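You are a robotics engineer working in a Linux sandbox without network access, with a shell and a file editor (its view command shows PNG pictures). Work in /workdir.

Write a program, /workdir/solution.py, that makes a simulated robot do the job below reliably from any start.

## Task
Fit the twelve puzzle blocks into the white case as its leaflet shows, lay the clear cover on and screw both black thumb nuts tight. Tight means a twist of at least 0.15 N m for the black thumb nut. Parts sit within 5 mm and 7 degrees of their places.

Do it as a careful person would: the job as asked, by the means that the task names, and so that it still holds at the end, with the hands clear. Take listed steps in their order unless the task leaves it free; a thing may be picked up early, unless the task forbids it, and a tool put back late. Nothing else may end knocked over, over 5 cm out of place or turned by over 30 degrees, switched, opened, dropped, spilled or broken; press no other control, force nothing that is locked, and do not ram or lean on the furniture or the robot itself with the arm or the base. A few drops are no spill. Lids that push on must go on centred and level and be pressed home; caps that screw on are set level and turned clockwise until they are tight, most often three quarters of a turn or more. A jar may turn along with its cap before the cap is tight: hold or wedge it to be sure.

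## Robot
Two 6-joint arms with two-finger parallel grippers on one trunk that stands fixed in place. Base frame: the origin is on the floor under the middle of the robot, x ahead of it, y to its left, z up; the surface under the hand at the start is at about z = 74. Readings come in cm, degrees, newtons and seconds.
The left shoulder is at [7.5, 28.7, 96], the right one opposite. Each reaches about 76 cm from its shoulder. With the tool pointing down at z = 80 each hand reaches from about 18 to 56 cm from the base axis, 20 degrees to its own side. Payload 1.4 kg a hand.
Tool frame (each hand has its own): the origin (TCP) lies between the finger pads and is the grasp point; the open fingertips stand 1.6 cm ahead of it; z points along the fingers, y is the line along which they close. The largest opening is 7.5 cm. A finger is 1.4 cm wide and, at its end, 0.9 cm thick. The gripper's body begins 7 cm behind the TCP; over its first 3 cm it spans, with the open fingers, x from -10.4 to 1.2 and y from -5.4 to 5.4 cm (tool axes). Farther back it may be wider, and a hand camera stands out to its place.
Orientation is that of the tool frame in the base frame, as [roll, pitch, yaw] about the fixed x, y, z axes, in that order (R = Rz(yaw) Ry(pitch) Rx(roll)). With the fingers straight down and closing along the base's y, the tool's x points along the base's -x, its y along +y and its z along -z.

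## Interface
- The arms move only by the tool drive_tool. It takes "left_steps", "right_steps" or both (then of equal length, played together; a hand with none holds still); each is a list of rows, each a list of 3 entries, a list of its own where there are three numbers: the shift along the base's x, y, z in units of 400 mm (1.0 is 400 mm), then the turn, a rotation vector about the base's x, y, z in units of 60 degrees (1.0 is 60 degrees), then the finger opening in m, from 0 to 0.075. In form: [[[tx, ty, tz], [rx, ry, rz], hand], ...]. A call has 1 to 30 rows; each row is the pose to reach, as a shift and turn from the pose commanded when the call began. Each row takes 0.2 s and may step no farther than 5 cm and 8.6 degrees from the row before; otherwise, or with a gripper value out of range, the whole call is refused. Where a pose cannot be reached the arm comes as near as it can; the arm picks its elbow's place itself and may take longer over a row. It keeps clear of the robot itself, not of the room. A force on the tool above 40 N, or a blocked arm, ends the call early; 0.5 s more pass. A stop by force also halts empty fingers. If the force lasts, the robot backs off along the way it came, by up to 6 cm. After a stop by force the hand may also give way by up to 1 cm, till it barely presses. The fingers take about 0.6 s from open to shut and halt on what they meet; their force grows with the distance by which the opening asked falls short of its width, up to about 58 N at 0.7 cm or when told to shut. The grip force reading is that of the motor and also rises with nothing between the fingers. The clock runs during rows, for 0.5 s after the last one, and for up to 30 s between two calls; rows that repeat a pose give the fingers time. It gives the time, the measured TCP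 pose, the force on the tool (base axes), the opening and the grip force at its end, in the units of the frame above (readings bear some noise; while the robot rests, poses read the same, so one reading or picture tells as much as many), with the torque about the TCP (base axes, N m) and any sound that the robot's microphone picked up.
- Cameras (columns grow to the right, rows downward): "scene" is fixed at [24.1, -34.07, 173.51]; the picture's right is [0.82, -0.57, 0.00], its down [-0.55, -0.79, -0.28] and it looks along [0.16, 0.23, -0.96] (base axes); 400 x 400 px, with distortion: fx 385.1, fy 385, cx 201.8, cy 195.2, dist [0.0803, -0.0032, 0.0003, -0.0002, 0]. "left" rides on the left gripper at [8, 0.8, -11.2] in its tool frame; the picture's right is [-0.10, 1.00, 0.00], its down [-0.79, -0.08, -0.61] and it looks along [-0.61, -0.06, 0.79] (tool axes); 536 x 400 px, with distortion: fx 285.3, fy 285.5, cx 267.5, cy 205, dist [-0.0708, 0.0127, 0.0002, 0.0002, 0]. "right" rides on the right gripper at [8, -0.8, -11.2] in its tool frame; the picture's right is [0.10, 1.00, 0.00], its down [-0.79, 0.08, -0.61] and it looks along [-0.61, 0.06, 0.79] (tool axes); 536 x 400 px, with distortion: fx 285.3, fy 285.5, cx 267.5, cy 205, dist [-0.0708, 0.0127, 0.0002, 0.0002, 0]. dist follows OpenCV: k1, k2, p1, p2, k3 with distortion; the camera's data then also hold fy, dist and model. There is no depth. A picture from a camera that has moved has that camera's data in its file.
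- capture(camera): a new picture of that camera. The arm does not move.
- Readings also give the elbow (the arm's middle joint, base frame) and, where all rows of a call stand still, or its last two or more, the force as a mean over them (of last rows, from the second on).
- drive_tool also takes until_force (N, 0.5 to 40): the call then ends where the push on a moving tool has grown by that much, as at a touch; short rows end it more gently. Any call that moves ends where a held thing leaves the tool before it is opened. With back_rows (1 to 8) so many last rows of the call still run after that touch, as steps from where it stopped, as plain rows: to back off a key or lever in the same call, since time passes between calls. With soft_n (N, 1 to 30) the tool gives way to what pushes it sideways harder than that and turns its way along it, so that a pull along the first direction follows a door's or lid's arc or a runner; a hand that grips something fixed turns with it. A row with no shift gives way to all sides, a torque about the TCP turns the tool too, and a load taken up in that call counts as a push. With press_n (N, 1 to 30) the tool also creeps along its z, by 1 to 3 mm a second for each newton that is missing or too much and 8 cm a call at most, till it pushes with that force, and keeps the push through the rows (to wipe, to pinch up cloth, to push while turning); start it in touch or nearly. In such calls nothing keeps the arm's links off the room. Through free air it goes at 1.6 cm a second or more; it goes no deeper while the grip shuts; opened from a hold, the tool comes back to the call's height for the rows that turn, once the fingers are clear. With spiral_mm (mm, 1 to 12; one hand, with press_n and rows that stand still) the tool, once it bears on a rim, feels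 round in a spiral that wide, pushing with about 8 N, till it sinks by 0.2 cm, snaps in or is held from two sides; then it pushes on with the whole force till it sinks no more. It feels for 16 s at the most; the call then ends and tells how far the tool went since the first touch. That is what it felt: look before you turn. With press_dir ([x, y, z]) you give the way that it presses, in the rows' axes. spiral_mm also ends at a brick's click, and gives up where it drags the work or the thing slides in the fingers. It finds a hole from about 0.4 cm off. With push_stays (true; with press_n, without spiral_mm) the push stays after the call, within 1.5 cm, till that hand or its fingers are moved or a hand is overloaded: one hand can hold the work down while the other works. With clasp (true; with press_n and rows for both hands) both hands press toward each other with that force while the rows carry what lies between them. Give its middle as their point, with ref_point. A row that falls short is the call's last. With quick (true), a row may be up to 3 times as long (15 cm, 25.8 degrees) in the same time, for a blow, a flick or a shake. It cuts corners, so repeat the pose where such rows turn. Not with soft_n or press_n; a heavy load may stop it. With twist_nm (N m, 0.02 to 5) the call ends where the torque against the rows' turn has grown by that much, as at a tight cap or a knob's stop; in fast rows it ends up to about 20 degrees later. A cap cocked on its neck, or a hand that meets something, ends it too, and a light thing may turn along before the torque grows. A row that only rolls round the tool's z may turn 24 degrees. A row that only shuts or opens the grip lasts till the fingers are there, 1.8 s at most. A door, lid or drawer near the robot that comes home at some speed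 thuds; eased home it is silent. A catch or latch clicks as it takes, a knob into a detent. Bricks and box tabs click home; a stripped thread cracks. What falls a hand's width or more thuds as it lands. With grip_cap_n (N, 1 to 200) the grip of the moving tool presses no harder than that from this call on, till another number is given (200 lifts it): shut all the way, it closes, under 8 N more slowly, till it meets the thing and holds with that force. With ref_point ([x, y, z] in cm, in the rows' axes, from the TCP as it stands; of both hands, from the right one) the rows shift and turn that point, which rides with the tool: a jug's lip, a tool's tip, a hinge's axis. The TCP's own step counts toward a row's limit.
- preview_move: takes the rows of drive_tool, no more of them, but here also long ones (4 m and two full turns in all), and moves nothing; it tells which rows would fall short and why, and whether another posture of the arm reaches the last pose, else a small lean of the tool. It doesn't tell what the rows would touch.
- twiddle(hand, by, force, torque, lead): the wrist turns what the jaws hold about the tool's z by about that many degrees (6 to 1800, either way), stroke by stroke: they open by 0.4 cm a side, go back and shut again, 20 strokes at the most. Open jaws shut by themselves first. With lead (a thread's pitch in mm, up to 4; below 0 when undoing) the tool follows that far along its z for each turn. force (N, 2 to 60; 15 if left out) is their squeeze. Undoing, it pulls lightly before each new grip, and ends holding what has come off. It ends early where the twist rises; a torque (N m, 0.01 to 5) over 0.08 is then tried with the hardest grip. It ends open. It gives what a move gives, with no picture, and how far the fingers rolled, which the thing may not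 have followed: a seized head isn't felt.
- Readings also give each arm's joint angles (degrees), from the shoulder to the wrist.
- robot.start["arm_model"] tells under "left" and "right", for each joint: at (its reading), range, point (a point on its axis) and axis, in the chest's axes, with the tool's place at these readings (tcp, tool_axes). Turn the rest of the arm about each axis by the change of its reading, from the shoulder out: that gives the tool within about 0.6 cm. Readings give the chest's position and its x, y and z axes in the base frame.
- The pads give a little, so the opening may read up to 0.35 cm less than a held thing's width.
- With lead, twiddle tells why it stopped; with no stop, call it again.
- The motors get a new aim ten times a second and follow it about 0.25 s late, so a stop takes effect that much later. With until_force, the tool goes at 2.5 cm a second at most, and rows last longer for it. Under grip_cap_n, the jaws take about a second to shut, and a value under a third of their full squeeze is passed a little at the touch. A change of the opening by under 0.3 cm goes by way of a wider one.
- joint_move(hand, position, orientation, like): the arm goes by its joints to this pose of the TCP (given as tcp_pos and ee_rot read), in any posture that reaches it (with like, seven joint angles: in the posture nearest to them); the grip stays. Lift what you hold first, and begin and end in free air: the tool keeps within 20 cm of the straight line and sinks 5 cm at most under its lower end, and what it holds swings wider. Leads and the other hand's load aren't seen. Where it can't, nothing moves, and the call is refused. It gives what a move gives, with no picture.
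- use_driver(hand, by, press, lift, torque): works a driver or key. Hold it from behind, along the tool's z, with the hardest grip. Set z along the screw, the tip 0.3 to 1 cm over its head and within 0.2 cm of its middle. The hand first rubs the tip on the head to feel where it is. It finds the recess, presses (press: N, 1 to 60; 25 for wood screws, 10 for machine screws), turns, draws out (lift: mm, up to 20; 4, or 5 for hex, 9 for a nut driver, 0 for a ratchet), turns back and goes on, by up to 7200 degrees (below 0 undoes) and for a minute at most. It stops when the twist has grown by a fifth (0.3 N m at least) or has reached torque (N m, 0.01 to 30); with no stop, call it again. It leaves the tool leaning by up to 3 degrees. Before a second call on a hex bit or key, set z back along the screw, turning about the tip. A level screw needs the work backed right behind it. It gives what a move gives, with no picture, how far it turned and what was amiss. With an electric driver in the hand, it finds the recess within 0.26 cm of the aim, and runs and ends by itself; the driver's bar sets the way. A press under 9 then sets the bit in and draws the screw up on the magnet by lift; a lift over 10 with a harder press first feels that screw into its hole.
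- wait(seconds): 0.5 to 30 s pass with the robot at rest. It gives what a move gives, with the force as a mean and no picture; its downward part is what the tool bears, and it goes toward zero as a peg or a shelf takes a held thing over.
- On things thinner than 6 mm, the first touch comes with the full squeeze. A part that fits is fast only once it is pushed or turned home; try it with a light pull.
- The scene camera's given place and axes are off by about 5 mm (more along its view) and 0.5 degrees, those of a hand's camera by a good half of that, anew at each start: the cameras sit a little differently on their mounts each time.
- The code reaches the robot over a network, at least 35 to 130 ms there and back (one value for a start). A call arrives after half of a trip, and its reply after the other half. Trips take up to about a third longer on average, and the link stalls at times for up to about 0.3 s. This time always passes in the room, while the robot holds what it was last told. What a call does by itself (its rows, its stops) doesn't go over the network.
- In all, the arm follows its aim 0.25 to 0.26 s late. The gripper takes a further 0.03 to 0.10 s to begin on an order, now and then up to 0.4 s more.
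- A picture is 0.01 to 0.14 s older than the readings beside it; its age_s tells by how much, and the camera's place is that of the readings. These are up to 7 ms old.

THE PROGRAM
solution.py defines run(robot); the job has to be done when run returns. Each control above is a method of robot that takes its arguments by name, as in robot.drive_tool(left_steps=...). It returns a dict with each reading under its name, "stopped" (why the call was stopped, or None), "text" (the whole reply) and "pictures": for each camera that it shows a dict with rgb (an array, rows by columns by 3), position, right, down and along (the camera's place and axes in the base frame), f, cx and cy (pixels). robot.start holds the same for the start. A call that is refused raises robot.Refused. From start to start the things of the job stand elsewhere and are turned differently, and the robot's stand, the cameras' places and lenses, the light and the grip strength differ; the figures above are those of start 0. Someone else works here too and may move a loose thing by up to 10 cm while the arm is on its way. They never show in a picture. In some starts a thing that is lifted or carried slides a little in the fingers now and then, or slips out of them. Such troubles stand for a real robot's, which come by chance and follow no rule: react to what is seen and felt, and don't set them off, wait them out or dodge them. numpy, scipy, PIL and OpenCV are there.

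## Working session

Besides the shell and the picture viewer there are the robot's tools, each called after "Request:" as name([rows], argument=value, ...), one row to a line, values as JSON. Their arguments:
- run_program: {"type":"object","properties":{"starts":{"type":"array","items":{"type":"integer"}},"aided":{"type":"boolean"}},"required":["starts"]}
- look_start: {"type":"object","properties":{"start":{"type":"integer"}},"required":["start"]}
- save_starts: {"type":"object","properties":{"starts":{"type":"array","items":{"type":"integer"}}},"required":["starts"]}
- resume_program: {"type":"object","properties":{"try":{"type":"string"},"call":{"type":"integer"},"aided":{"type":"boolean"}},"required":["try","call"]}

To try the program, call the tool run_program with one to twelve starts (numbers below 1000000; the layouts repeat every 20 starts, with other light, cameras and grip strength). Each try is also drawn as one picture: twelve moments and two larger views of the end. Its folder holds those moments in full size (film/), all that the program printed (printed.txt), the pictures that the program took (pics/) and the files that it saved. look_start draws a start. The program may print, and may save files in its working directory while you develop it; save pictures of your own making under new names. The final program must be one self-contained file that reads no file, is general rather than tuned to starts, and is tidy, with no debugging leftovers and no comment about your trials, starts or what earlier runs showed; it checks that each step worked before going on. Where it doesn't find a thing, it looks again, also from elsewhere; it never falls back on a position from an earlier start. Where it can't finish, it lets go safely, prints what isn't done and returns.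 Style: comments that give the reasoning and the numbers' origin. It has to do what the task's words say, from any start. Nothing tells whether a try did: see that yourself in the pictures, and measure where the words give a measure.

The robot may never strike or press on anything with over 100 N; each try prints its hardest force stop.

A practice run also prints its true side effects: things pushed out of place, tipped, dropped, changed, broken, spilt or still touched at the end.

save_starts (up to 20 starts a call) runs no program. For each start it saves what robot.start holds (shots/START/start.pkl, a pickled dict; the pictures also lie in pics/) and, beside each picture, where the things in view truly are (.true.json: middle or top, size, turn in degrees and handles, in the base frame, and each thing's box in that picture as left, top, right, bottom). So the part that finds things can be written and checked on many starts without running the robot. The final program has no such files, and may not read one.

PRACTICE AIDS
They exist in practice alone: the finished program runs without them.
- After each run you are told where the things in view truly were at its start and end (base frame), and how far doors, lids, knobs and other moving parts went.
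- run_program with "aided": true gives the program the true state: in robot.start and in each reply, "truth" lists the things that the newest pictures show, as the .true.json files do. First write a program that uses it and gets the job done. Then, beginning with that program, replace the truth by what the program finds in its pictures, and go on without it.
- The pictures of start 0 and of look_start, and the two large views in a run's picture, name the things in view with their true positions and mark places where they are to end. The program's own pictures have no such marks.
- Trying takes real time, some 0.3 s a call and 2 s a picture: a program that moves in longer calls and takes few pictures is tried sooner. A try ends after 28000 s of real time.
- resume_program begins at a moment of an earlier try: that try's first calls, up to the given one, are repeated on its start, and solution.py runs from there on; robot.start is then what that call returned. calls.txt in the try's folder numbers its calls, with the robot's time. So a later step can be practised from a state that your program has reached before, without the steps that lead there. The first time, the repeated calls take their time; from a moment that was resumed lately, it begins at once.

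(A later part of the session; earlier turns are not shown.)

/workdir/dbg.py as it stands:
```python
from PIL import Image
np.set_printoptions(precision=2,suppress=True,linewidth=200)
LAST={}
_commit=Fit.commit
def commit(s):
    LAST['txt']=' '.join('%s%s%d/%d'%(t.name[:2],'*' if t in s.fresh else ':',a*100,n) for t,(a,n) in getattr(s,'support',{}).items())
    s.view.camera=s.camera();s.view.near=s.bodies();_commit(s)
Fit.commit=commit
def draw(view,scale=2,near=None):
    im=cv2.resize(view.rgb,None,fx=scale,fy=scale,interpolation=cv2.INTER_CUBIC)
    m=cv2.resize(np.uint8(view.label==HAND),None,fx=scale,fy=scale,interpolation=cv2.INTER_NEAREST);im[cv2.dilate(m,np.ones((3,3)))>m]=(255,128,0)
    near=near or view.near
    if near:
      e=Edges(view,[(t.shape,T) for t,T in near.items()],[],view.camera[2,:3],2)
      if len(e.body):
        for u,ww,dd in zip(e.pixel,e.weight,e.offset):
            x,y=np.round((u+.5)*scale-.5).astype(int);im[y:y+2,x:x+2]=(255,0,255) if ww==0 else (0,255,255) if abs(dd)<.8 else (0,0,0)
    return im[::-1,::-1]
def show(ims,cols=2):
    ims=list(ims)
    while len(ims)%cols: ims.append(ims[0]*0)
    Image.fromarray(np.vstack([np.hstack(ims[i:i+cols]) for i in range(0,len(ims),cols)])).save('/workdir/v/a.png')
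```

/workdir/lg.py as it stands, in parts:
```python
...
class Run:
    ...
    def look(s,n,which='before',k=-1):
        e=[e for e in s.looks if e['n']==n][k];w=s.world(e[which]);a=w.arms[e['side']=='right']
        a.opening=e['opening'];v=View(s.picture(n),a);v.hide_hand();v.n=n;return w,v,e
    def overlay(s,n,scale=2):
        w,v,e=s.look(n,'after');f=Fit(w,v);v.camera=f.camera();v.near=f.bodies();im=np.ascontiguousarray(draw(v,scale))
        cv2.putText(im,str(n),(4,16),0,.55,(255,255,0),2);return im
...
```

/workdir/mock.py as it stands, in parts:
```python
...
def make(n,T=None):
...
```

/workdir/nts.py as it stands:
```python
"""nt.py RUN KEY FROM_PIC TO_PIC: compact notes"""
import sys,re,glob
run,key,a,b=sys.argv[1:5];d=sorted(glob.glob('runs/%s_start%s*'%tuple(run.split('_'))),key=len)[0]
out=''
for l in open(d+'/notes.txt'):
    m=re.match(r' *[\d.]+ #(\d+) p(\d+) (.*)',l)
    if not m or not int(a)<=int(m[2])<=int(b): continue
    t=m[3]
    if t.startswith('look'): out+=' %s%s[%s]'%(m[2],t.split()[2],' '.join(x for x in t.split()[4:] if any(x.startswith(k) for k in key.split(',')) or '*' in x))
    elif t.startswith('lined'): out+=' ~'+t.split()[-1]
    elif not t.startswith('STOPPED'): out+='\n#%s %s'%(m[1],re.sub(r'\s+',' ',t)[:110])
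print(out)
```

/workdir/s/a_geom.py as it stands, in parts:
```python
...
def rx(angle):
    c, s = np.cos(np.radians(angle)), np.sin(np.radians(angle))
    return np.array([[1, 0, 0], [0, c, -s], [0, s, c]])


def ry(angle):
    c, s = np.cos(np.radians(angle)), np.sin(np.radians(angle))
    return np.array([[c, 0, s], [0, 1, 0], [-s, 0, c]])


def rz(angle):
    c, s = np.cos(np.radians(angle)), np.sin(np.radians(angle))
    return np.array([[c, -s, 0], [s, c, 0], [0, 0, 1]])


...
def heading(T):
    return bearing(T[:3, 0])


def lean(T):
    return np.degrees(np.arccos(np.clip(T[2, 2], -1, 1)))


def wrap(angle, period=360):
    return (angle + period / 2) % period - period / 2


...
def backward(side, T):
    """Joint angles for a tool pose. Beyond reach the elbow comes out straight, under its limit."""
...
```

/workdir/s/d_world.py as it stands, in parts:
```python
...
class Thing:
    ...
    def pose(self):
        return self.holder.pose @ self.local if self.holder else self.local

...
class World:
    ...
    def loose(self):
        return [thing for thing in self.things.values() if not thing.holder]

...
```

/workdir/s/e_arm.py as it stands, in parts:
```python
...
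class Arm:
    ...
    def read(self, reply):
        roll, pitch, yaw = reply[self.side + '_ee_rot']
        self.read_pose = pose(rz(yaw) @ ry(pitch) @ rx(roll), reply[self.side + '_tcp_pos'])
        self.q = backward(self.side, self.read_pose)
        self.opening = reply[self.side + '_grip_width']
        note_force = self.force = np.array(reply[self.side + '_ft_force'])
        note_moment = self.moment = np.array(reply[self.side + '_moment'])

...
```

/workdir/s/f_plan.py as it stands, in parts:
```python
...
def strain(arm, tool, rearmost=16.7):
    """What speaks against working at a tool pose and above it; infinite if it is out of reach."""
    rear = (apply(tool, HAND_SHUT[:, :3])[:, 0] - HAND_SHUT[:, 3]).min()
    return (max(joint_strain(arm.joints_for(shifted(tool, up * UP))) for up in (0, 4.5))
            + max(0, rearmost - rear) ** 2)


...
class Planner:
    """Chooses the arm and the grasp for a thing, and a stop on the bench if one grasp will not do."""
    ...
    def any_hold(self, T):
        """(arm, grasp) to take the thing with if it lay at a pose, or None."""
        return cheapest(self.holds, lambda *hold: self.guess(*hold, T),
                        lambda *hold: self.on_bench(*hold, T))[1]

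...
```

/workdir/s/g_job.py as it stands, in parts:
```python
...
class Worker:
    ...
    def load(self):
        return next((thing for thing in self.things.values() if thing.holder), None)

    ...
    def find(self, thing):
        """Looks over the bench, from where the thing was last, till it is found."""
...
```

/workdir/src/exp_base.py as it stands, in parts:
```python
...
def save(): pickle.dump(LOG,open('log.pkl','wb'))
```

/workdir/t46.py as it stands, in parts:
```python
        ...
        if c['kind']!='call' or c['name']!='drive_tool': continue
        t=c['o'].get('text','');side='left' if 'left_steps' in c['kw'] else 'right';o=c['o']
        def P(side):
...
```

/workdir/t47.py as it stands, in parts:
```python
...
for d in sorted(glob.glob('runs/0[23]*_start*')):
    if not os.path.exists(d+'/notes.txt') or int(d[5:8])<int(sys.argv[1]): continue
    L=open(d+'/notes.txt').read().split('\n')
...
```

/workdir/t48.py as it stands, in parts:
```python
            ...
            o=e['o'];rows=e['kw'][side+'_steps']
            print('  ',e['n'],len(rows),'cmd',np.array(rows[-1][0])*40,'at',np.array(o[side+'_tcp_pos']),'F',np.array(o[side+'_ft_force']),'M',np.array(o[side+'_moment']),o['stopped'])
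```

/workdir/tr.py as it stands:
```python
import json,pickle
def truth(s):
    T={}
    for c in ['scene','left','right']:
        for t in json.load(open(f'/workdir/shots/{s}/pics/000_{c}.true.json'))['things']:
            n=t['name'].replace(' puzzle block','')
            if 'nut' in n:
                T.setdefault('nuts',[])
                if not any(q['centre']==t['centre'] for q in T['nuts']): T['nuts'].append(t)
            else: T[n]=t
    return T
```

```bash
cd /workdir; cp final_037.py solution.py; python3 nts.py 038_191 I 13 120 | cut -c1-260
```

```text
 14l[] 14r[] 14l[I:100/14] 14r[] 14l[] 14r[] 14l[] 14r[] 14l[] 14r[] 14l[I:100/17] 14r[] 15r[]
#34 MOVE I left w 0 yaw 0 tilt 44 drag [-7. 0.1 -0. ] 16l[I:100/83] 17l[I:92/85] ~3.56 18l[I:92/83] ~1.23
#42 down [ 2.55 -0.13 6.55]
#43 dragged [5.23 0.88 1.01] [-0.4 0.9 2.4] 19l[I*92/66] 20l[I:100/53] 21l[I*88/44] 22l[I:83/49]
#51 stances [(24, 6220), (24, 6220), (1, 6678), (1, 6678), (92, 7019), (92, 7019), (89, 7023), (89, 7023)]
#51 fallen I [67.11 28.58 74.74] lean 89 [-0.68 0.73] 7058.0 7334.0
#51 RIGHT I 89 None
#51 MOVE I left w 0 yaw -15 tilt 40 drag [-6.74 1.88 -0. ] 23l[I:100/87] 24l[I:95/89] ~0.39
#56 down [ 3.41 -0.43 7.44]
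#57 dragged [11.21 -1.95 7.53] [ 0.6 -0.1 1.6] 25l[I:94/87] 26l[I:61/52] 27l[I:78/28] 28l[I:92/50]
#65 stances [(6, 6319), (6, 6319), (0, 6535), (0, 6535), (91, 6939), (91, 6939), (89, 6940), (89, 6940)]
#65 fallen I [61.51 30.36 74.83] lean 91 [-0.68 0.73] 6965.0 7057.0
#65 RIGHT I 91 ('left', 22) 29l[I:100/61] 30l[I:100/61] ~2.45 31l[I:100/61] ~0.85
#72 down [-1.33 0.03 -2.68]
#73 gripped 1.67 32l[I:100/27] 33l[I:100/25] 34l[I*86/61] 35l[I:75/56] 36l[I:78/50] 37l[I:75/48 T*100/34]
#90 stances [(24, 6884), (24, 6884), (0, 7105), (0, 7105), (85, 7202), (85, 7202), (90, 7219), (90, 7219)]
#90 fallen I [53.76 28.31 74.84] lean 91 [ 1. -0.01] 7242.0 7376.0
#90 RIGHT I 91 ('left', 0) 38l[I:100/63] 39l[I:100/68] ~1.98 40l[I:100/68] ~1.09
#97 down [-0.41 0.41 -1.9 ]
#98 gripped 1.67 41l[I:100/35] 42l[I:94/36] 43l[I:100/57] 44l[I*100/29] 45l[I:55/49] 46l[I*76/51]
#114 stances [(33, 6885), (33, 6885), (2, 6922), (2, 6922), (90, 7234), (90, 7234), (86, 7304), (86, 7304)]
#114 fallen I [50.83 19.16 74.82] lean 86 [-0.02 1. ] 7304.0 7440.0
#114 RIGHT I 86 ('left', 22) 47l[I:100/62] 48l[I:100/63] ~1.92 49l[I:100/62] ~0.45
#121 down [ 0.07 -0.49 -0.05]
#122 gripped 1.64 50l[I:100/29] 51l[I:100/26] 52l[I*90/62] 53l[I:85/49] 54l[I:88/52] 55l[I:78/47]
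#138 stances [(14, 6843), (14, 6843), (2, 6908), (2, 6908), (93, 7070), (93, 7070), (89, 7102), (89, 7102)]
#138 fallen I [55.45 28.07 74.77] lean 89 [-0.98 0.21] 7149.0 7225.0
#138 RIGHT I 89 ('left', 0) 56l[I:100/60] 57l[I:100/70] ~2.34 58l[I:100/71] ~1.69
#145 down [0.89 0.05 0.48]
#146 gripped 1.67 59l[I:100/34] 60l[I:93/31]
#155 TROUBLE the left arm fell short 61l[I*100/56] 62l[I:53/49] 63l[I:57/54] 64l[I:100/26]
#163 stances [(8, 7206), (8, 7206), (5, 7251), (5, 7251), (87, 7369), (87, 7369), (93, 7386), (93, 7386)]
#163 fallen I [41.77 17.37 74.84] lean 93 [ 1. -0.02] 7390.0 7466.0
#163 RIGHT I 93 ('left', 12) 65l[I:100/57] 66l[I:100/63] ~1.68 67l[I:100/62] ~1.04
#170 down [ 0.29 -1.3 0.57]
#171 gripped 1.66 68l[I:100/50] 69l[I:94/50] 70l[I*100/65] 71l[I*100/29] 72l[I:54/48] 73l[I:53/49]
#187 stances [(2, 6563), (2, 6563), (30, 6706), (30, 6706), (88, 6990), (88, 6990), (96, 7064), (96, 7064)]
#187 fallen I [50.1 21.04 75.06] lean 96 [ 0.01 -0.99] 7109.0 7209.0
#187 RIGHT I 96 ('left', 22) 74l[I:100/59] 75l[I:100/61] ~3.55 76l[I:100/63] ~2.03 77l[I:100/63] ~2.97 78l[I:100/61] ~2.23
#198 down [ 0.03 0.66 -0.15]
#199 gripped 1.66 79l[I:100/30] 80l[I:96/29] 81l[I*92/54] 82l[I:84/26] 83l[I:85/27] 84l[I:54/48]
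#215 stances [(14, 6046), (14, 6046), (1, 6136), (1, 6136), (90, 6425), (90, 6425), (94, 6457), (94, 6457)]
#215 fallen I [52.91 21.04 74.95] lean 94 [ 0.02 -1. ] 6466.0 6572.0
#215 RIGHT I 94 ('left', 12) 85l[I:100/49] 86l[I:100/51] ~1.36
#220 down [-0.71 -0.69 -0.35]
#221 gripped 1.66 87l[I:100/18] 88l[I:100/18] 89l[I:2/34] 90l[I*95/23] 91l[I:90/42] 92l[I*92/54]
#237 stances [(21, 6108), (21, 6108), (0, 6298), (0, 6298), (88, 6681), (88, 6681), (88, 6752), (88, 6752)]
#237 fallen I [56.42 18.39 74.81] lean 88 [-0.03 1. ] 6752.0 6978.0
#237 RIGHT I 88 ('left', 22) 93l[I:100/67] 94l[I:100/67] ~1.18
#242 down [-0.4 -0.49 0.88]
#243 gripped 1.63 95l[I:100/44] 96l[I:100/41] 97l[I*92/71] 98l[I:91/56] 99l[I:89/48] 100l[I:59/52]
#259 stances [(20, 6991), (20, 6991), (5, 7118), (5, 7118), (91, 7206), (91, 7206), (94, 7297), (94, 7297)]
#259 fallen I [54.03 25.42 74.87] lean 94 [0.96 0.27] 7297.0 7433.0
#259 RIGHT I 94 ('left', 0) 101l[I:100/64] 102l[I:100/79] ~0.79
#264 down [-1.19 0.5 -1.24]
#265 gripped 1.69 103l[I:100/54] 104l[I:96/55] 105l[I*95/69] 106l[I:100/50] 107l[I:86/46] 108l[I:92/50]
#281 stances [(22, 6994), (22, 6994), (3, 7090), (3, 7090), (90, 7206), (90, 7206), (86, 7252), (86, 7252)]
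#281 fallen I [55.56 23.91 74.82] lean 86 [-0.99 0.08] 7252.0 7426.0
#281 RIGHT I 86 ('left', 22) 109l[I:100/67] 110l[I:100/73] ~1.22
#286 down [-2. -0.8 -1.49]
#287 gripped 1.67 111l[I:100/68] 112l[I:90/66] 113l[I*88/78] 114l[I*100/28] 115l[I:52/42] 116l[I:53/49]
#304 stances [(1, 6496), (1, 6496), (26, 6499), (26, 6499), (96, 6944), (96, 6944), (86, 6954), (86, 6954)]
#304 fallen I [50.23 20.76 75.05] lean 96 [-0.01 -0.99] 6954.0 7158.0
#304 RIGHT I 96 ('left', 22) 117l[I:100/59] 118l[I:100/62] ~3.74 119l[I:100/63] ~1.15
#311 down [-0.67 0.12 0.05]
#312 gripped 1.66 120l[I:96/30]
```

```bash
cd /workdir; cat s/b_shapes.py
```

```text
# -------------------------------------------------------------------------------------- shapes
# All sizes were measured in hand camera pictures. A shape's origin is the middle of its underside.

RED, YELLOW, GREEN, BLUE, WHITE, BLACK, GLASS, BENCH, HAND = range(9)
TINTS = np.array([[190, 50, 38], [200, 160, 30], [75, 145, 35], [35, 85, 165], [200, 197, 192],
                  [40, 40, 40], [130, 135, 110], [185, 168, 143]], float)

# The leaflet's view from above, far row first, and the order of its steps. The blocks go by their
# usual pentomino letters.
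LAYOUT = ['IPPYYYYVVV',
          'IPPXYLLLLV',
          'IPXXXFZZLV',
          'ITWXFFFZUU',
          'ITWWNNFZZU',
          'TTTWWNNNUU']
ORDER = 'IPVYXLZFTUNW'
COLOURS = dict(I=RED, Y=RED, F=RED, U=RED, L=YELLOW, T=YELLOW, N=YELLOW,
               P=GREEN, Z=GREEN, W=GREEN, X=BLUE, V=BLUE)
CELL, BLOCK_HEIGHT = 1.6, 1.8
INSET = 0.075       # a block's edge shows this far inside its cells: half the play, and a bevel
CHAMFER = 0.22      # lead-in round a block's underside
FLOOR, WALL, BOSS, STUD_TOP = 0.54, 1.47, 2.45, 3.9     # heights in the case
STUD_X = 9.8
PLATE, HANDLE_TOP = 0.45, 2.22                           # heights on the cover
NUT_RADIUS, NUT_WIDTH, NUT_HEIGHT = 1.27, 2.55, 1.55


def rectangle(x0, x1, y0, y1):
    return np.array([[x0, y0], [x1, y0], [x1, y1], [x0, y1]], float)


def circle(radius, n):
    angles = np.arange(n) * 2 * np.pi / n
    return radius * np.c_[np.cos(angles), np.sin(angles)]


def prism_edges(outline, bottom, top, colour, rim_only=False, bevel=0.0):
    """Edges of a prism with an anticlockwise outline (clockwise for a hole), and of a bevel under it.

    An edge is (start, end, the normals of its two faces, the ways across those faces), and a colour.
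    """
    edges = []
    points = np.c_[outline, np.zeros(len(outline))]
    for a, b, c in zip(points, np.roll(points, -1, 0), np.roll(points, -2, 0)):
        along, onward = unit(b - a), unit(c - b)
        out = np.cross(along, UP)
        side = (top - bottom) * UP
        edges.append([a + top * UP, b + top * UP, UP, out, -out, -side])
        if not rim_only:
            under, across = (unit(out - UP), -bevel * (out + UP)) if bevel else (-UP, -out)
            edges.append([a + bottom * UP, b + bottom * UP, out, under, side, across])
            if bevel:
                foot = bottom * UP + across
                edges.append([a + foot + bevel * along, b + foot - bevel * along, under, -UP, -across, -out])
            if onward @ out < 0:
                edges.append([b + bottom * UP, b + top * UP, out, np.cross(onward, UP),
                              -along, onward])
    return [(edge, colour) for edge in edges]


class Shape:
    """Boxes (low and high corner) that hide and hit other things, and edges to fit in pictures."""

    def __init__(self, colour, boxes, edges=(), period=360, is_round=False):
        self.colour, self.period, self.is_round = colour, period, is_round
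        self.boxes = np.array(boxes, float)
        self.edges = np.array([edge for edge, _ in edges]).reshape(-1, 6, 3)
        self.edge_colours = np.array([colour for _, colour in edges])
        self.low, self.high = self.boxes[:, 0].min(0), self.boxes[:, 1].max(0)
        self.radius = np.linalg.norm(np.maximum(-self.low, self.high)[:2])
        if is_round:
            self.radius = self.high[0]
            self.hulls = [np.array([[*p, z] for p in circle(box[1, 0], 16) for z in box[:, 2]])
                          for box in self.boxes]
        else:
            self.hulls = [grid(*box.T).reshape(-1, 3) for box in self.boxes]
        self.corners = np.vstack(self.hulls)
        self.stances = [np.eye(4)]      # the ways in which it can lie on the bench

    def distances(self, points):
        """How far points in the shape's own frame are from it; negative inside."""
        middle, half = self.boxes.mean(1), np.diff(self.boxes, axis=1)[:, 0] / 2
        beyond = np.abs(points[:, None] - middle) - half
        if self.is_round:
            beyond[..., 0] = np.linalg.norm(points[:, None, :2], axis=2) - half[:, 0]
            beyond[..., 1] = -np.inf
        return (np.linalg.norm(np.maximum(beyond, 0), axis=2) + np.minimum(beyond.max(2), 0)).min(1)


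class Block(Shape):
    def __init__(self, letter):
        cells = np.array([[column - 4.5, 2.5 - row] for row, line in enumerate(LAYOUT)
                          for column, c in enumerate(line) if c == letter])
        middle = (cells.min(0) + cells.max(0)) / 2
        cells -= middle
        filled = {tuple(cell) for cell in cells}
        self.cells = cells * CELL
        self.home = level(*middle * CELL, FLOOR)        # its place in the case
        self.outline = self.walk_round(filled)
        self.sides = [(np.r_[cell * CELL + (CELL / 2 - 0.05) * out, 0], np.r_[out, 0])
                      for cell in cells for out in np.round(circle(1, 4))
                      if tuple(cell + out) not in filled]
        spans = [(a, b) for a in cells for b in cells if (a <= b).all()
                 and ((cells >= a) & (cells <= b)).all(1).sum() == np.prod(b - a + 1)]
        largest = [(a, b) for a, b in spans
                   if sum((c <= a).all() and (d >= b).all() for c, d in spans) == 1]
        half = CELL / 2 - INSET
        boxes = [[[*(a * CELL - half), CHAMFER], [*(b * CELL + half), BLOCK_HEIGHT]]
                 for a, b in largest]
        period = (90 if filled == {(-y, x) for x, y in filled} else
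                  180 if filled == {(-x, -y) for x, y in filled} else 360)
        colour = COLOURS[letter]
        super().__init__(colour, boxes,
                         prism_edges(self.outline, CHAMFER, BLOCK_HEIGHT, colour, bevel=CHAMFER), period)
        self.stances += self.stances_on_sides()
        # Overturned, a block with a mirror line looks and fits as it did before.
        if letter not in 'ITUVWX':
            self.stances.append(pose(rx(180), BLOCK_HEIGHT * UP))

    def stances_on_sides(self):
        """It can stand on those edges of its hull that have its weight low over them."""
        hull = cv2.convexHull(np.float32(self.outline))[:, 0]
        weight = np.r_[self.cells.mean(0), BLOCK_HEIGHT / 2]
        for a, b in zip(hull, np.roll(hull, -1, 0)):
            R = rx(90) @ rz(-bearing(b - a))
            along, _, height = R @ (weight - [*a, 0])
            if 0 < along < np.linalg.norm(b - a) and height < 3:
                yield pose(R, height * UP - R @ weight)

    @staticmethod
    def walk_round(filled):
        ways = {}
        for x, y in filled:
            for dx, dy in (1, 0), (0, 1), (-1, 0), (0, -1):
                if (x + dx, y + dy) not in filled:
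                    ways[x + (dx + dy) / 2, y + (dy - dx) / 2] = np.array([-dy, dx])
        point, last, outline = np.array(min(ways)), np.array([0, -1]), []
        for _ in ways:
            way = ways[tuple(point)]
            if (way != last).any():
                inward = np.array([-way[1] - last[1], way[0] + last[0]])
                outline.append(point * CELL + INSET * inward)
            point, last = point + way, way
        return np.array(outline)


def places_for(block):
    """The poses in the case at which a block fills its cells."""
    return [block.home @ level(0, 0, 0, yaw) for yaw in range(0, 360, block.period)]


def case_shape():
    x, y, inner_x, inner_y, bevel = 10.99, 5.55, 8.06, 4.89, 0.17
    boxes = [[[-x, -y, 0], [x, y, FLOOR]]]
    edges = (prism_edges(rectangle(-x, x, -y, y), 0, WALL, WHITE, True)
             + prism_edges(rectangle(-inner_x, inner_x, -inner_y, inner_y)[::-1], 0, WALL - bevel,
                           WHITE, True))
    for s in -1, 1:
        boxes += [np.sort(np.array(box) * [s, s, 1], axis=0) for box in (
            [[-x, inner_y, 0], [x, y, WALL - bevel]], [[-x, inner_y + 2 * bevel, 0], [x, y, WALL]],
            [[inner_x, -y, 0], [x, y, WALL - bevel]], [[9.11, -3.97, 0], [10.77, 3.97, BOSS]],
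            [[STUD_X - 0.3, -0.3, 0], [STUD_X + 0.3, 0.3, STUD_TOP]])]
        edges += prism_edges(s * rectangle(9.11, 10.77, -3.97, 3.97), 0, BOSS, WHITE, True)
    return Shape(WHITE, boxes, edges, 180)


BLOCKS = {letter: Block(letter) for letter in ORDER}
CASE = case_shape()
HANDLE_X, HANDLE_Y = 2.16, 0.67
# The cover's boxes hold only its handle, since the clear plate hides nothing.
COVER = Shape(BLACK, [[[-HANDLE_X, -HANDLE_Y, PLATE], [HANDLE_X, HANDLE_Y, HANDLE_TOP]]],
              prism_edges(rectangle(-HANDLE_X, HANDLE_X, -HANDLE_Y, HANDLE_Y), PLATE, HANDLE_TOP,
                          BLACK)
              + prism_edges(rectangle(-11, 11, -5.4, 5.4), 0.07, PLATE, GLASS), 180)
COVER_PLATE = Shape(GLASS, [[[-11, -5.4, 0], [11, 5.4, PLATE]]])
NUT_DISC = 0.56     # the knurled disc stands on a narrower hub
NUT = Shape(BLACK, [[[-NUT_RADIUS, -NUT_RADIUS, NUT_DISC], [NUT_RADIUS, NUT_RADIUS, NUT_HEIGHT]]],
            prism_edges(circle(NUT_RADIUS, 24), NUT_DISC, NUT_HEIGHT, BLACK)
            + prism_edges(circle(0.32, 10)[::-1], 0, NUT_HEIGHT, BLACK, True), is_round=True)


def surface_points(shape):
    """Points along the edges of a shape, no more than 5 mm apart."""
    return np.vstack([np.linspace(a, b, int(np.linalg.norm(b - a) / 0.5) + 1, endpoint=False)
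                      for a, b in shape.edges[:, :2]])


@functools.cache
def footprint(shape):
    """Points under 1 cm apart all over a shape's underside."""
    boxes = (COVER_PLATE if shape is COVER else shape).boxes
    return np.vstack([grid(*[np.linspace(a, b, int(b - a) + 2) for a, b in box.T[:2]], [0]).reshape(-1, 3)
                      for box in boxes])


# The leaflet is 42 cm wide and leans back by 18 degrees. It is given in that leaning frame, from
# the middle of its foot. Its left and right edges are taken to run on to the wall.
LEAFLET_LEAN = 18
LEAFLET = Shape(WHITE, [[[0, -21, 0], [14, 21, 36]]])
# The bench's frame has its origin level with that foot, 35.5 cm left of the yellow tape: midway
# between the tape and the bench's left edge. The next job's leaflet and parts lie beyond the tape.
TAPE_Y = -35.5
NEXT_LEAFLET = Shape(WHITE, [[[1, -90, 0], [14, -38.5, 45]]])
ROOM = Shape(BENCH, [[[16, -99, 0], [30, 99, 99]], [[-45, 47, -9], [30, 60, 99]],    # wall, rack
                     [[-35, -99, 0], [16, -38.3, 1.8]], [[-35, -99, 0], [16, -44, 8]]])

# Cross sections of a finger from its tip up: tool z, x from, x to, thickness.
TIP = 1.6
FINGER = np.array([[TIP, -0.49, 0.57, 0.27], [0.54, -1.52, 0.57, 0.47], [-1.12, -2.61, 0.57, 0.75],
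                   [-4.06, -4.54, 0.6, 1.97], [-5.2, -5.4, 0.6, 2.4], [-7.0, -6.7, 0.8, 2.4]])
PALM = np.array([[-9.0, -4.8, -11.0], [0.7, 4.8, -6.3]])


def finger_sections(opening):
    """Corners of the sections in the tool frame, by finger, section and corner."""
    return np.array([[[[x, s * (opening / 2 + y), z] for x in (x0, x1) for y in (0, thickness)]
                      for z, x0, x1, thickness in FINGER] for s in (-1, 1)])
```

```bash
cd /workdir; cat > t51.py <<'E'
from lg import *
r=Run(sys.argv[1]);ns=list(map(int,sys.argv[2:]))
ims=[r.overlay(n,1) for n in ns]
while len(ims)%3: ims.append(ims[0]*0)
Image.fromarray(np.vstack([np.hstack(ims[i:i+3]) for i in range(0,len(ims),3)])).save('v/a.png')
for n in ns:
    w,v,e=r.look(n,'after');t=w.things['I'];a=v.arm
    print(n,'tool',a.pose[:3,3].round(1),'tilt %.0f'%(180-lean(a.pose)),'I',t.pose[:3,3].round(1),'lean %.0f'%lean(t.pose),'hd %.0f'%heading(t.pose),t.holder and t.holder.side, 'open %.2f'%e['opening'])
E
OMP_NUM_THREADS=1 python3 t51.py 038_191 18 19 31 32 33 34 41 42 43
```

```text
18 tool [70.3 29.  77.8] tilt 44 I [70. 29. 74.] lean 0 hd -48 None open 0.00
19 tool [63.4 29.3 80.2] tilt 45 I [66.5 29.2 73.7] lean 8 hd -46 None open 0.00
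31 tool [60.5 30.6 78.1] tilt 23 I [61.5 30.4 74.7] lean 90 hd -128 None open 3.19
32 tool [60.1 30.7 78. ] tilt 23 I [61.2 30.6 76.8] lean 89 hd -41 left open 1.67
33 tool [52.2 28.6 79.3] tilt 52 I [52.6 28.1 77.8] lean 38 hd -175 left open 1.67
34 tool [50.2 29.4 81. ] tilt 53 I [54.3 29.2 74.6] lean 8 hd -178 None open 2.26
41 tool [54.4 28.1 78.1] tilt 2 I [53.5 28.4 76.9] lean 91 hd 158 left open 1.67
42 tool [50.  21.9 79. ] tilt 62 I [50.2 21.3 77.6] lean 28 hd -91 left open 1.67
43 tool [50.1 24.5 80.7] tilt 63 I [50.9 20.  73.8] lean 8 hd -87 None open 2.25
```

View /workdir/v/a.png

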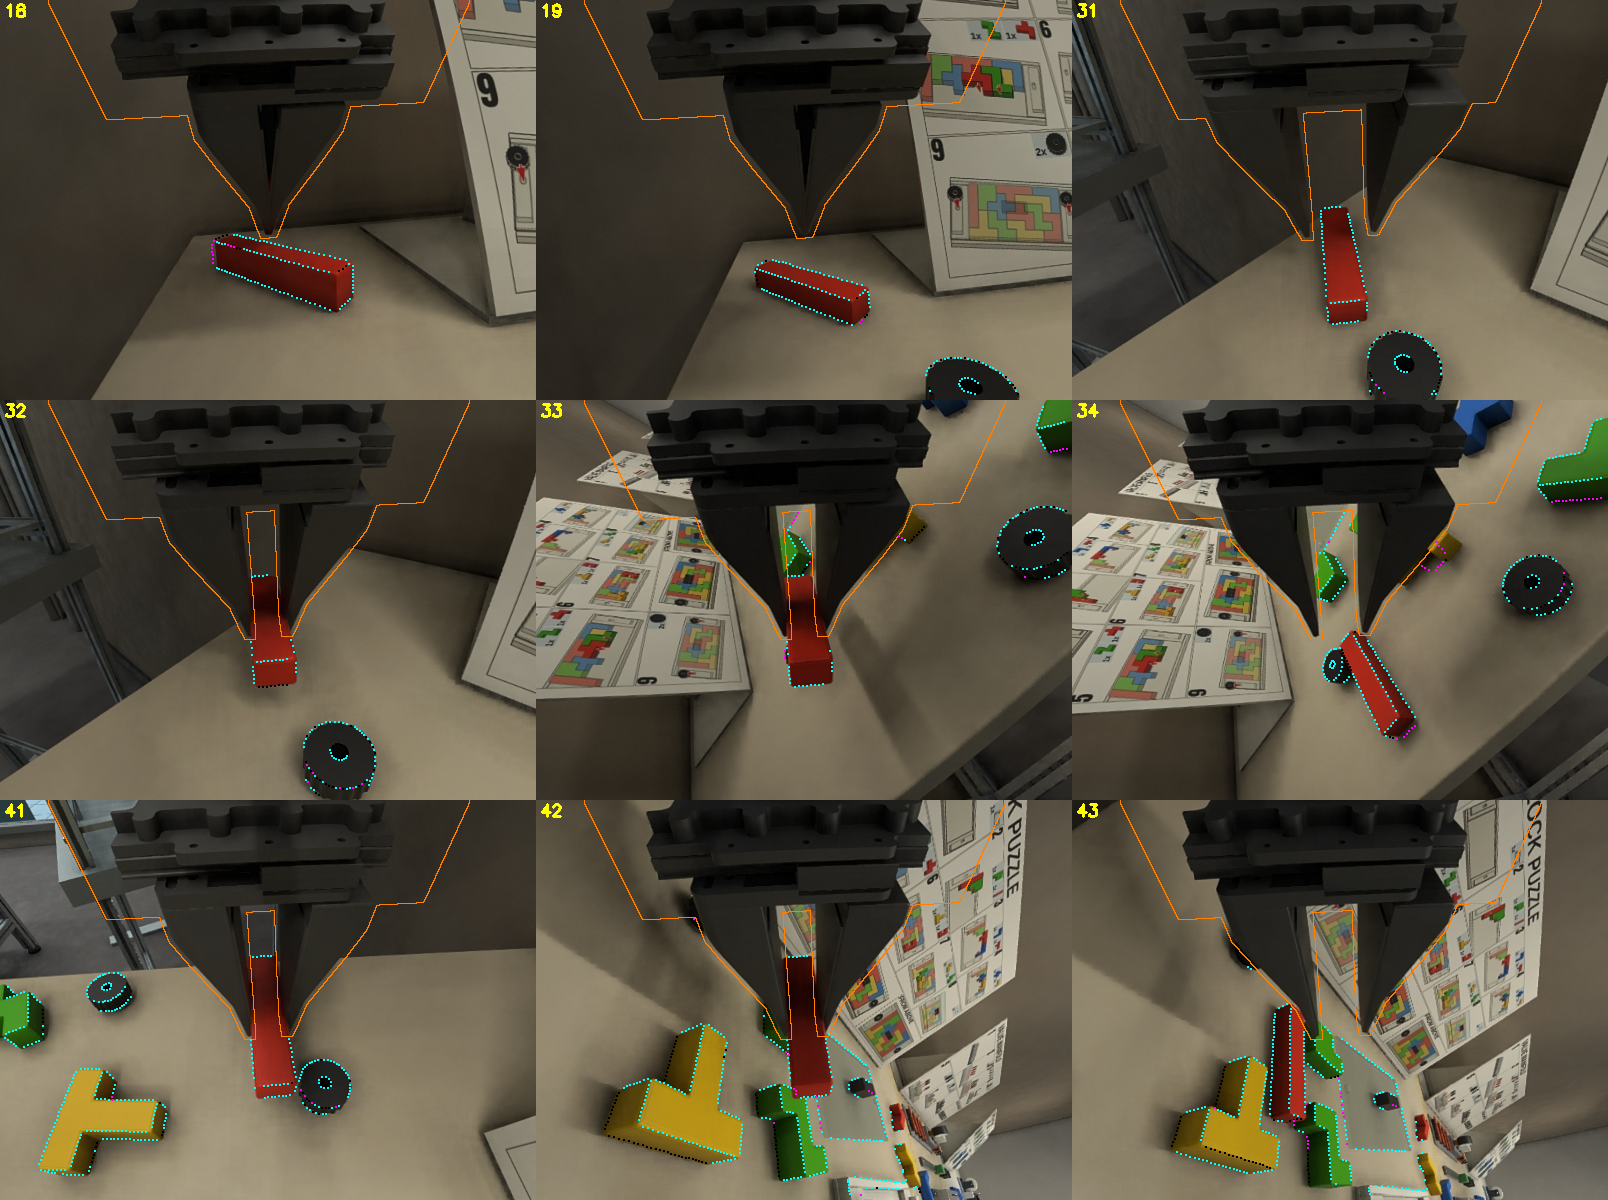

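```bash
cd /workdir; for f in runs/0[23]*/notes.txt; do n=$(grep -c "RIGHT" $f); d=$(grep -c "drag \[" $f); if [ $n -gt 0 -o $d -gt 0 ]; then echo "$f: $(grep -E 'RIGHT|drag \[|fallen' $f | sed -E 's/^ *[0-9.]+ #[0-9]+ p[0-9]+ //; s/MOVE (\w+) (\w)\w+ w 0 yaw (\S+) tilt (\S+) drag.*/D\1(\3,\4)/; s/fallen (\w+).*lean ([0-9]+).*/\1:\2/; s/RIGHT (\w+) .*/R\1/' | head -24 | tr '\n' ' ')"; fi; done | sed 's/runs\///; s/\/notes.txt//' | cut -c1-220
```

```text
021_start2: DV(31,12) 
022_start45: DU(11,40) 
022_start51: DI(0,44) 
022_start55: DI(2,48) DI(1,48) 
022_start59: DI(-7,52) 
023_start1: I:0 Z:6 U:1 L:178 RL L:102 L:153 RL L:90 RL L:178 RL L:93 T:2 P:1 I:3 
023_start2: I:95 RI I:85 RI I:96 RI I:86 RI I:95 RI I:84 U:0 Y:1 V:0 
023_start6: I:91 RI I:91 RI I:91 RI I:91 RI I:89 RI I:92 P:3 L:0 Y:2 U:1 
023_start7: I:1 U:1 Z:177 RZ Z:90 Z:177 RZ Z:92 RZ Z:90 RZ Z:92 Y:1 N:90 RN RN N:46 I:90 RI I:94 RI I:89 RI I:94 
025_start2: I:1 Y:0 T:0 U:1 L:17 F:1 I:93 RI I:92 RI I:100 RI I:96 RI I:93 RI I:91 
025_start56: I:92 RI DI(-11,32) RI DI(48,32) RI DI(-11,32) I:94 RI I:95 RI I:91 V:1 Y:91 RY Y:90 RY Y:88 RY Y:0 U:0 L:0 T:0 I:1 
025_start6: I:89 RI I:89 RI I:94 RI I:90 RI I:89 RI I:89 P:0 L:0 T:1 U:89 RU U:168 RU U:90 RU U:125 RU U:140 RU 
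026_start1: Y:88 RY Y:1 L:1 I:90 RI I:89 RI I:89 RI I:91 RI I:94 
026_start6: Y:2 Y:1 L:1 N:2 P:2 P:0 I:92 RI 
026_start7: L:1 N:2 P:0 I:94 RI I:92 RI I:90 RI I:86 RI I:88 
027_start45: DU(11,40) U:1 
027_start75: DI(2,48) I:100 RI DI(31,40) RI DI(31,40) I:2 P:1 Z:2 cover:0 
030_start85: DU(26,44) U:0 DU(10,40) U:0 
030_start86: DW(-77,48) W:1 
030_start91: DI(0,44) I:2 
030_start95: DI(2,48) I:2 DI(1,48) I:84 RI I:0 
032_start105: V:1 L:2 DU(11,40) U:0 
032_start106: DW(-77,48) W:1 
032_start111: DI(0,44) I:1 
032_start126: I:91 RI I:10 I:0 DW(-77,48) W:1 
032_start135: DI(2,48) I:1 DI(1,48) I:0 DI(59,40) I:0 P:0 T:0 
036_start145: DU(11,40) U:0 U:0 
038_start171: DI(0,44) I:1 
038_start191: DI(0,44) I:89 RI DI(-15,40) I:91 RI I:91 RI I:86 RI I:89 RI I:93 RI I:96 RI I:94 RI I:88 RI I:94 RI I:86 RI 
038_start211: DI(0,44) I:1 
```

```bash
cd /workdir; cat > t52.py <<'E'
from lg import *
for d in sorted(glob.glob('runs/0[23]*/log.pkl')):
    if 'fell short' not in open(d.replace('log.pkl','notes.txt')).read(): continue
    log=pickle.load(open(d,'rb'));n=0
    for e in log:
        if e['kind']=='call' and 'out of reach' in e['o'].get('text',''):
            side='left' if 'left_steps' in e['kw'] else 'right';o=e['o']
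            roll,pitch,yaw=o[side+'_ee_rot'];T=pose(rz(yaw)@ry(pitch)@rx(roll),o[side+'_tcp_pos'])
            t=o['text'];i=t.find('out of reach')
            n+=1
            if n<=2: print(d[5:-8],e['n'],side,T[:3,3].round(1),'z',T[:3,2].round(2),'q',backward(side,T).round(0),'|',t[max(0,i-80):i+160].replace('\n',' '))
E
OMP_NUM_THREADS=1 python3 t52.py; grep -E "drag|down|lined" runs/027_start75/notes.txt | head -12;  grep -E "drag|down " runs/030_start95/notes.txt | head -8; grep -E "drag|down " runs/032_start135/notes.txt | head -9; grep -E "drag|down " runs/038_start171/notes.txt runs/038_start211/notes.txt| cut -c1-150
```

```text
030_start86 291 right [ 25.4 -32.3  79. ] z [ 0.03  0.   -1.  ] q [-20.   0. 154.  24.  -1.  92.] | 2, 0.0, 154.0, 24.1, 89.3, 92.3] right_elbow: [7.72, -30.64, 122.51] right hand out of reach, approached as far as the arm can: row 7 (row 7: the arm would meet the robot's body; short by 0.5 cm and 0.0 degrees) right joints allow a turn ab
030_start90 277 left [30.4 -2.8 79.3] z [ 0.41 -0.04 -0.91] q [-56.  31. 110.  23. -18. -63.] | .3, 0.0, 109.7, 22.4, 108.4, 63.2] left_elbow: [14.72, 16.86, 118.35] left hand out of reach, approached as far as the arm can: row 3 (row 3: the arm would meet the robot's body; short by 0.5 cm and 0.0 degrees) right_tcp_pos: [21.37, -37.6
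032_start106 214 right [26.4  6.  81.4] z [-0.03  0.08 -1.  ] q [ 61.  45.  80.  52.  -4. -22.] | 9, 0.0, 79.7, 52.4, 86.2, -22.2] right_elbow: [15.9, -12.07, 114.57] right hand out of reach, approached as far as the arm can: row 8 (row 8: the arm would meet the other arm; short by 1.2 cm and 1.0 degrees) right joints allow a turn about
032_start126 196 right [26.3  5.7 81.4] z [-0.02  0.06 -1.  ] q [ 61.  45.  79.  53.  -3. -16.] | 3, 0.0, 79.2, 53.2, 87.4, -16.4] right_elbow: [15.93, -11.75, 114.7] right hand out of reach, approached as far as the arm can: row 14 (row 14: the arm would meet the other arm; short by 0.7 cm and 2.0 degrees) right joints allow a turn abo
032_start126 312 right [ 25.4 -32.1  78.3] z [ 0.03  0.02 -1.  ] q [-21.   2. 155.  22.  -2.  91.] | 5, 0.0, 154.6, 21.6, 88.4, 91.4] right_elbow: [8.79, -31.35, 122.33] right hand out of reach, approached as far as the arm can: row 10 (row 10: the arm would meet the robot's body; short by 0.3 cm and 0.0 degrees) right joints allow a turn 
038_start191 155 left [39.4 18.4 76.3] z [ 0.88  0.02 -0.48] q [-41.  48. 152. -74. -36.  68.] | 3, 0.0, 151.7, -73.7, 126.2, -68.2] left_elbow: [22.16, 15.94, 113.5] left hand out of reach, approached as far as the arm can: row 5 (row 5: the arm would meet the robot's body; short by 0.5 cm and 0.0 degrees) right_tcp_pos: [23.13, -38.6
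  99.4 #37 p16 MOVE I left w 0 yaw 2 tilt 48 drag [-6.99 -0.33 -0.  ]
 121.5 #43 p18 lined [2.15 0.24 0.94] miss 2.20
 124.6 #45 p19 lined [ 0.42 -0.55  0.23] miss 0.67
 127.2 #46 p19 down [ 3.38 -0.03  5.13]
 132.8 #47 p19 dragged [9.98 0.75 5.44] [ 0.1 -0.7  1.5]
 144.2 #55 p23 MOVE I left w 0 yaw 31 tilt 40 drag [-5.97 -3.66 -0.  ]
 156.8 #58 p25 MOVE I left w 0 yaw 31 tilt 40 drag [-5.97 -3.66 -0.  ]
 167.9 #62 p27 lined [4.85 0.77 0.27] miss 4.96
 171.0 #64 p28 lined [ 0.42 -1.47  0.66] miss 1.45
 173.7 #65 p28 down [ 3.37 -0.26  5.76]
 179.3 #66 p28 dragged [11.35  3.7   5.87] [0.9 0.2 2.3]
 215.3 #78 p34 lined [0.23 0.31 0.34] miss 0.38
 101.3 #37 p16 MOVE I left w 0 yaw 2 tilt 48 drag [-6.99 -0.32 -0.  ]
 128.4 #45 p19 down [ 3.12 -0.01  5.86]
 134.0 #46 p19 dragged [7.83 0.31 5.32] [ 1.4 -0.5  1.4]
 144.6 #54 p23 MOVE I left w 0 yaw 1 tilt 48 drag [-3.5  -0.08 -0.  ]
 176.8 #61 p26 down [ 2.82 -0.29  4.67]
 179.9 #62 p26 dragged [7.4  0.03 3.97] [0.8 1.6 1. ]
 211.6 #75 p32 down [ 0.24 -0.64 -0.52]
 263.0 #97 p40 down [ 0.92 -0.19 -0.18]
 102.6 #37 p16 MOVE I left w 0 yaw 2 tilt 48 drag [-6.99 -0.32 -0.  ]
 133.3 #47 p20 down [3.64 0.54 6.47]
 138.9 #48 p20 dragged [9.29 0.39 5.2 ] [1.8 0.  2.2]
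 149.7 #56 p24 MOVE I left w 0 yaw 1 tilt 48 drag [-3.5  -0.09 -0.  ]
 180.0 #63 p27 down [2.8  0.09 4.38]
 183.4 #64 p27 dragged [8.03 0.01 3.88] [ 0.7 -0.3  1.1]
 195.3 #72 p31 MOVE I left w 0 yaw 59 tilt 40 drag [-3.51 -6.05 -0.  ]
 221.9 #77 p33 down [3.49 0.55 8.37]
 227.5 #78 p33 dragged [11.8   6.98  8.3 ] [ 2.9 -0.9  1.9]
runs/038_start171/notes.txt:  89.0 #34 p15 MOVE I left w 0 yaw 0 tilt 44 drag [-7.   0.1 -0. ]
runs/038_start171/notes.txt: 110.2 #40 p17 down [ 4.19 -0.33  6.26]
runs/038_start171/notes.txt: 115.8 #41 p17 dragged [10.79  0.01  6.88] [1.6 0.1 1.3]
runs/038_start171/notes.txt: 150.9 #56 p24 down [-0.46  0.17 -1.74]
runs/038_start171/notes.txt: 190.7 #75 p30 down [-1.06  0.07 -3.22]
runs/038_start211/notes.txt:  89.4 #34 p15 MOVE I left w 0 yaw 0 tilt 44 drag [-7.    0.11 -0.  ]
runs/038_start211/notes.txt: 113.1 #42 p18 down [ 2.98 -0.39  7.41]
runs/038_start211/notes.txt: 118.7 #43 p18 dragged [10.82 -0.93  6.43] [-0.2 -0.4  0.8]
runs/038_start211/notes.txt: 150.8 #56 p24 down [ 0.75 -0.8   1.3 ]
runs/038_start211/notes.txt: 176.4 #73 p30 down [ 0.48 -0.24 -0.24]
```

```bash
cd /workdir; ls shots | head -30 | tr '\n' ' '; cat mock.py | head -80; grep -n "TRUNK\|rearmost" s/*.py
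```

```text
0 1 10 11 12 13 14 15 16 17 18 19 2 3 4 5 6 7 8 9 """Kinematic stand-in for the robot and the vision: only to check the logic."""
import sys,pickle,glob,time,traceback,io,contextlib
for f in sorted(glob.glob('/workdir/s/?_*.py')): exec(compile(open(f).read(),f,'exec'))
from tr import truth
from scipy.spatial.transform import Rotation
np.set_printoptions(precision=2,suppress=True,linewidth=200)
NAMES=dict(straight='I',squat='P',branched='Y',corner='V',elbow='L',cross='X',forked='F',zigzag='Z',arch='U',hammer='T',stair='W',stepped='N')
NOTES=[]
def note(*a): NOTES.append(' '.join(map(str,a)))
def dump(): pass
Job.twist_off=lambda *a:0
BENCH_AT=pickle.load(open('bench.pkl','rb'))
class Mock:
    class Refused(Exception): pass
    def __init__(s,n):
        s.start=pickle.load(open(f'shots/{n}/start.pkl','rb'));s.o={k:v for k,v in s.start.items() if k!='pictures'};s.cmd={};s.q={};s.t=0;s.pics=0;s.n=n;s.job=None
        for side in 'left','right':
            r,p,y=s.o[side+'_ee_rot'];s.cmd[side]=pose(rz(y)@ry(p)@rx(r),s.o[side+'_tcp_pos']);s.q[side]=backward(side,s.cmd[side])
    def capture(s,camera): s.pics+=1;return dict(pictures=s.start['pictures'])
    def drive_tool(s,**k):
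        side='left' if 'left_steps' in k else 'right';T0=last=s.cmd[side];rows=k[side+'_steps'];assert len(rows)<=30;stopped=None
        if 'twist_nm' in k and any(n.in_case and n.local[2,3]<76.95 and np.linalg.norm((n.local-T0)[:2,3])<3 for n in s.job.world.nuts): rows=rows[:1];stopped='torque grew'
        for a,b,g in rows:
            T=nudged(T0,np.r_[np.array(a)*40,np.radians(np.array(b)*60)]);assert distance(T,last)<=5 and angle_between(T,last)<=8.6 and 0<=g<=.075;last=T
            q=backward(side,T)
            if joint_margin(q)<-1: note('LIMIT',q)
        s.cmd[side]=T;T=shifted(T,.33*UP);s.t+=.55+.2*len(rows)
        if g==0 and s.job and any(n.in_case and distance(n.local,T)<4 for n in s.job.world.nuts):
            T[2,3]=max(T[2,3],max(n.local[2,3] for n in s.job.world.nuts if distance(n.local,T)<4)+2.25)
        s.o[side+'_ee_rot']=Rotation.from_matrix(T[:3,:3]).as_euler('xyz',degrees=True);s.o[side+'_tcp_pos']=T[:3,3]
        s.o[side+'_grip_width']=g*100 if g>0 or not s.job or not s.job.grasp else s.job.grasp.width-.15;return dict(s.o,stopped=stopped,text='')
def make(n,T=None):
    r=Mock(n);job=r.job=Job(r);w=job.world;T=T or truth(n)
    f=lambda t,y=None:level(*t['centre'][:2],74,t['yaw'] if y is None else -90+wrap(t['yaw']+90,180))
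    for m,k in NAMES.items(): w.things[k].local=f(T[m])
    w.case.local=f(T['puzzle case'],1);w.cover.local=f(T['window cover'],1)
    for m,t in zip(('first nut','second nut'),T['nuts']): w.things[m].local=f(t)
    for t in w.things.values(): t.sure=True
    x,y,yb=BENCH_AT[n];w.leaflet,w.bench=level(x,y,74),level(x,yb,74)
    for a in job.arms: a.slide(parking(a,w.bench),3)
    def look(arm):
        r.pics+=1
        for t in w.things.values(): t.sure=True
    job.look=look
    def examine(t): t.fallen=False;t.sure=True;t.flat=True
    job.examine=examine
    return r,job
def play(r,job):
    for name,step in job.steps():
        try:
            with contextlib.redirect_stdout(io.StringIO()): job.persist(step)
        except Trouble as e:
            note('FAIL',name.replace(' ','_'))
            if job.load: job.load.local=job.load.pose;job.load.holder=None
            if name.startswith('fit'): b=job.things[name[-1]];b.local=job.case.local@b.shape.home;b.in_case=True
            elif 'cover' in name: b=job.world.cover;b.local=job.case.local@level(0,0,BOSS);b.in_case=True
def summary():
    o=[]
    for l in NOTES:
        if l.startswith('MOVE'): w=l.replace(' nut','').split();o.append(w[1][:2]+':'+w[2][0]+w[8]+{'None':'','aside':'A','drag':'D'}.get(w[9],'s'))
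        elif l.startswith(('TROUBLE','FAIL','LIMIT','POKE')): o.append('['+l.replace('TROUBLE ','').replace('there is ','')+']')
        elif l.startswith('TURN'): w=l.split();o.append('turn:%s%d/%s'%(w[1][0],float(w[2])-float(w[3]),w[4]))
    return ' '.join(x for i,x in enumerate(o) if x not in o[max(0,i-1):i])
if __name__=='__main__':
  for n in map(int,sys.argv[1:]):
    r,job=make(n);t0=time.time();NOTES.clear();play(r,job)
    print(n,'cpu %.0f sim %.0f pics %d'%(time.time()-t0,r.t,r.pics),summary(),flush=True)
s/f_plan.py:29:TRUNK = Shape(WHITE, [[[-20, -40, 0], [9, 40, 22]]])
s/f_plan.py:44:            (PARKED_HAND, parking(other, world.bench)), (TRUNK, level(0, 0, TABLE))]
s/f_plan.py:219:def strain(arm, tool, rearmost=16.7):
s/f_plan.py:223:            + max(0, rearmost - rear) ** 2)
```

```bash
cd /workdir; cat > t53.py <<'E'
from mock import *
for n in range(20):
    r,job=make(n);w=job.world;I=w.things['I']
    ax=heading(I.local)+90   # long axis is the block's y
    p=Planner(w,I);h=p.any_hold(I.local)
    print(n,I.local[:2,3].round(1),'long axis %.0f'%wrap(ax,180),'bench',w.bench[:2,3].round(1),'hold',h and (h[0].side,h[1].tilt), 'nohold:',[t.name for t in w.loose() if t is not w.case and Planner(w,t).any_hold(t.local) is None],flush=True)
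E
OMP_NUM_THREADS=1 python3 t53.py; nproc
```

```text
0 [34.3 18. ] long axis -79 bench [65.4 -5.3] hold ('left', 0) nohold: []
1 [52.2 26.4] long axis 83 bench [61.  -4.6] hold ('left', 0) nohold: []
2 [53.5 32.7] long axis 21 bench [58.2  4.6] hold ('left', 12) nohold: []
3 [70.4 32.3] long axis -29 bench [63.   5.5] hold ('left', 42) nohold: []
4 [71.9 21.2] long axis -10 bench [64.6 -3.8] hold ('left', 52) nohold: []
5 [53.   9.9] long axis -10 bench [63.5 -4.2] hold ('left', 12) nohold: ['U']
6 [42.5  8. ] long axis -49 bench [54.3 -9.2] hold ('left', 0) nohold: ['W']
7 [60.8 30.5] long axis -4 bench [58.7 -4.3] hold ('left', 22) nohold: []
8 [68.  37.1] long axis -46 bench [59.4 10.8] hold ('left', 52) nohold: []
9 [44.2 30. ] long axis 26 bench [54.4  0.8] hold ('left', 0) nohold: []
10 [48.6 29.7] long axis 85 bench [59.  5.] hold ('left', 0) nohold: []
11 [69.7 30.4] long axis 44 bench [61.6  1.5] hold None nohold: ['I']
12 [66.7 37.3] long axis 17 bench [64.8  5.1] hold ('left', 32) nohold: []
13 [55.5 41.6] long axis -11 bench [64.5 10.3] hold ('left', 12) nohold: []
14 [57.9 33.2] long axis 30 bench [60.2  5.8] hold ('left', 12) nohold: []
15 [72.5 31.1] long axis 69 bench [65.9  4.9] hold None nohold: ['I']
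16 [56.7 35.5] long axis -15 bench [63.1  5.2] hold ('left', 12) nohold: []
17 [37.  41.4] long axis 43 bench [63.6 10.5] hold ('left', 0) nohold: []
18 [40.7 18. ] long axis -90 bench [57.1 -0.2] hold ('left', 0) nohold: []
19 [69.2 16.7] long axis -59 bench [64.3 -8.9] hold ('left', 52) nohold: []
2
```

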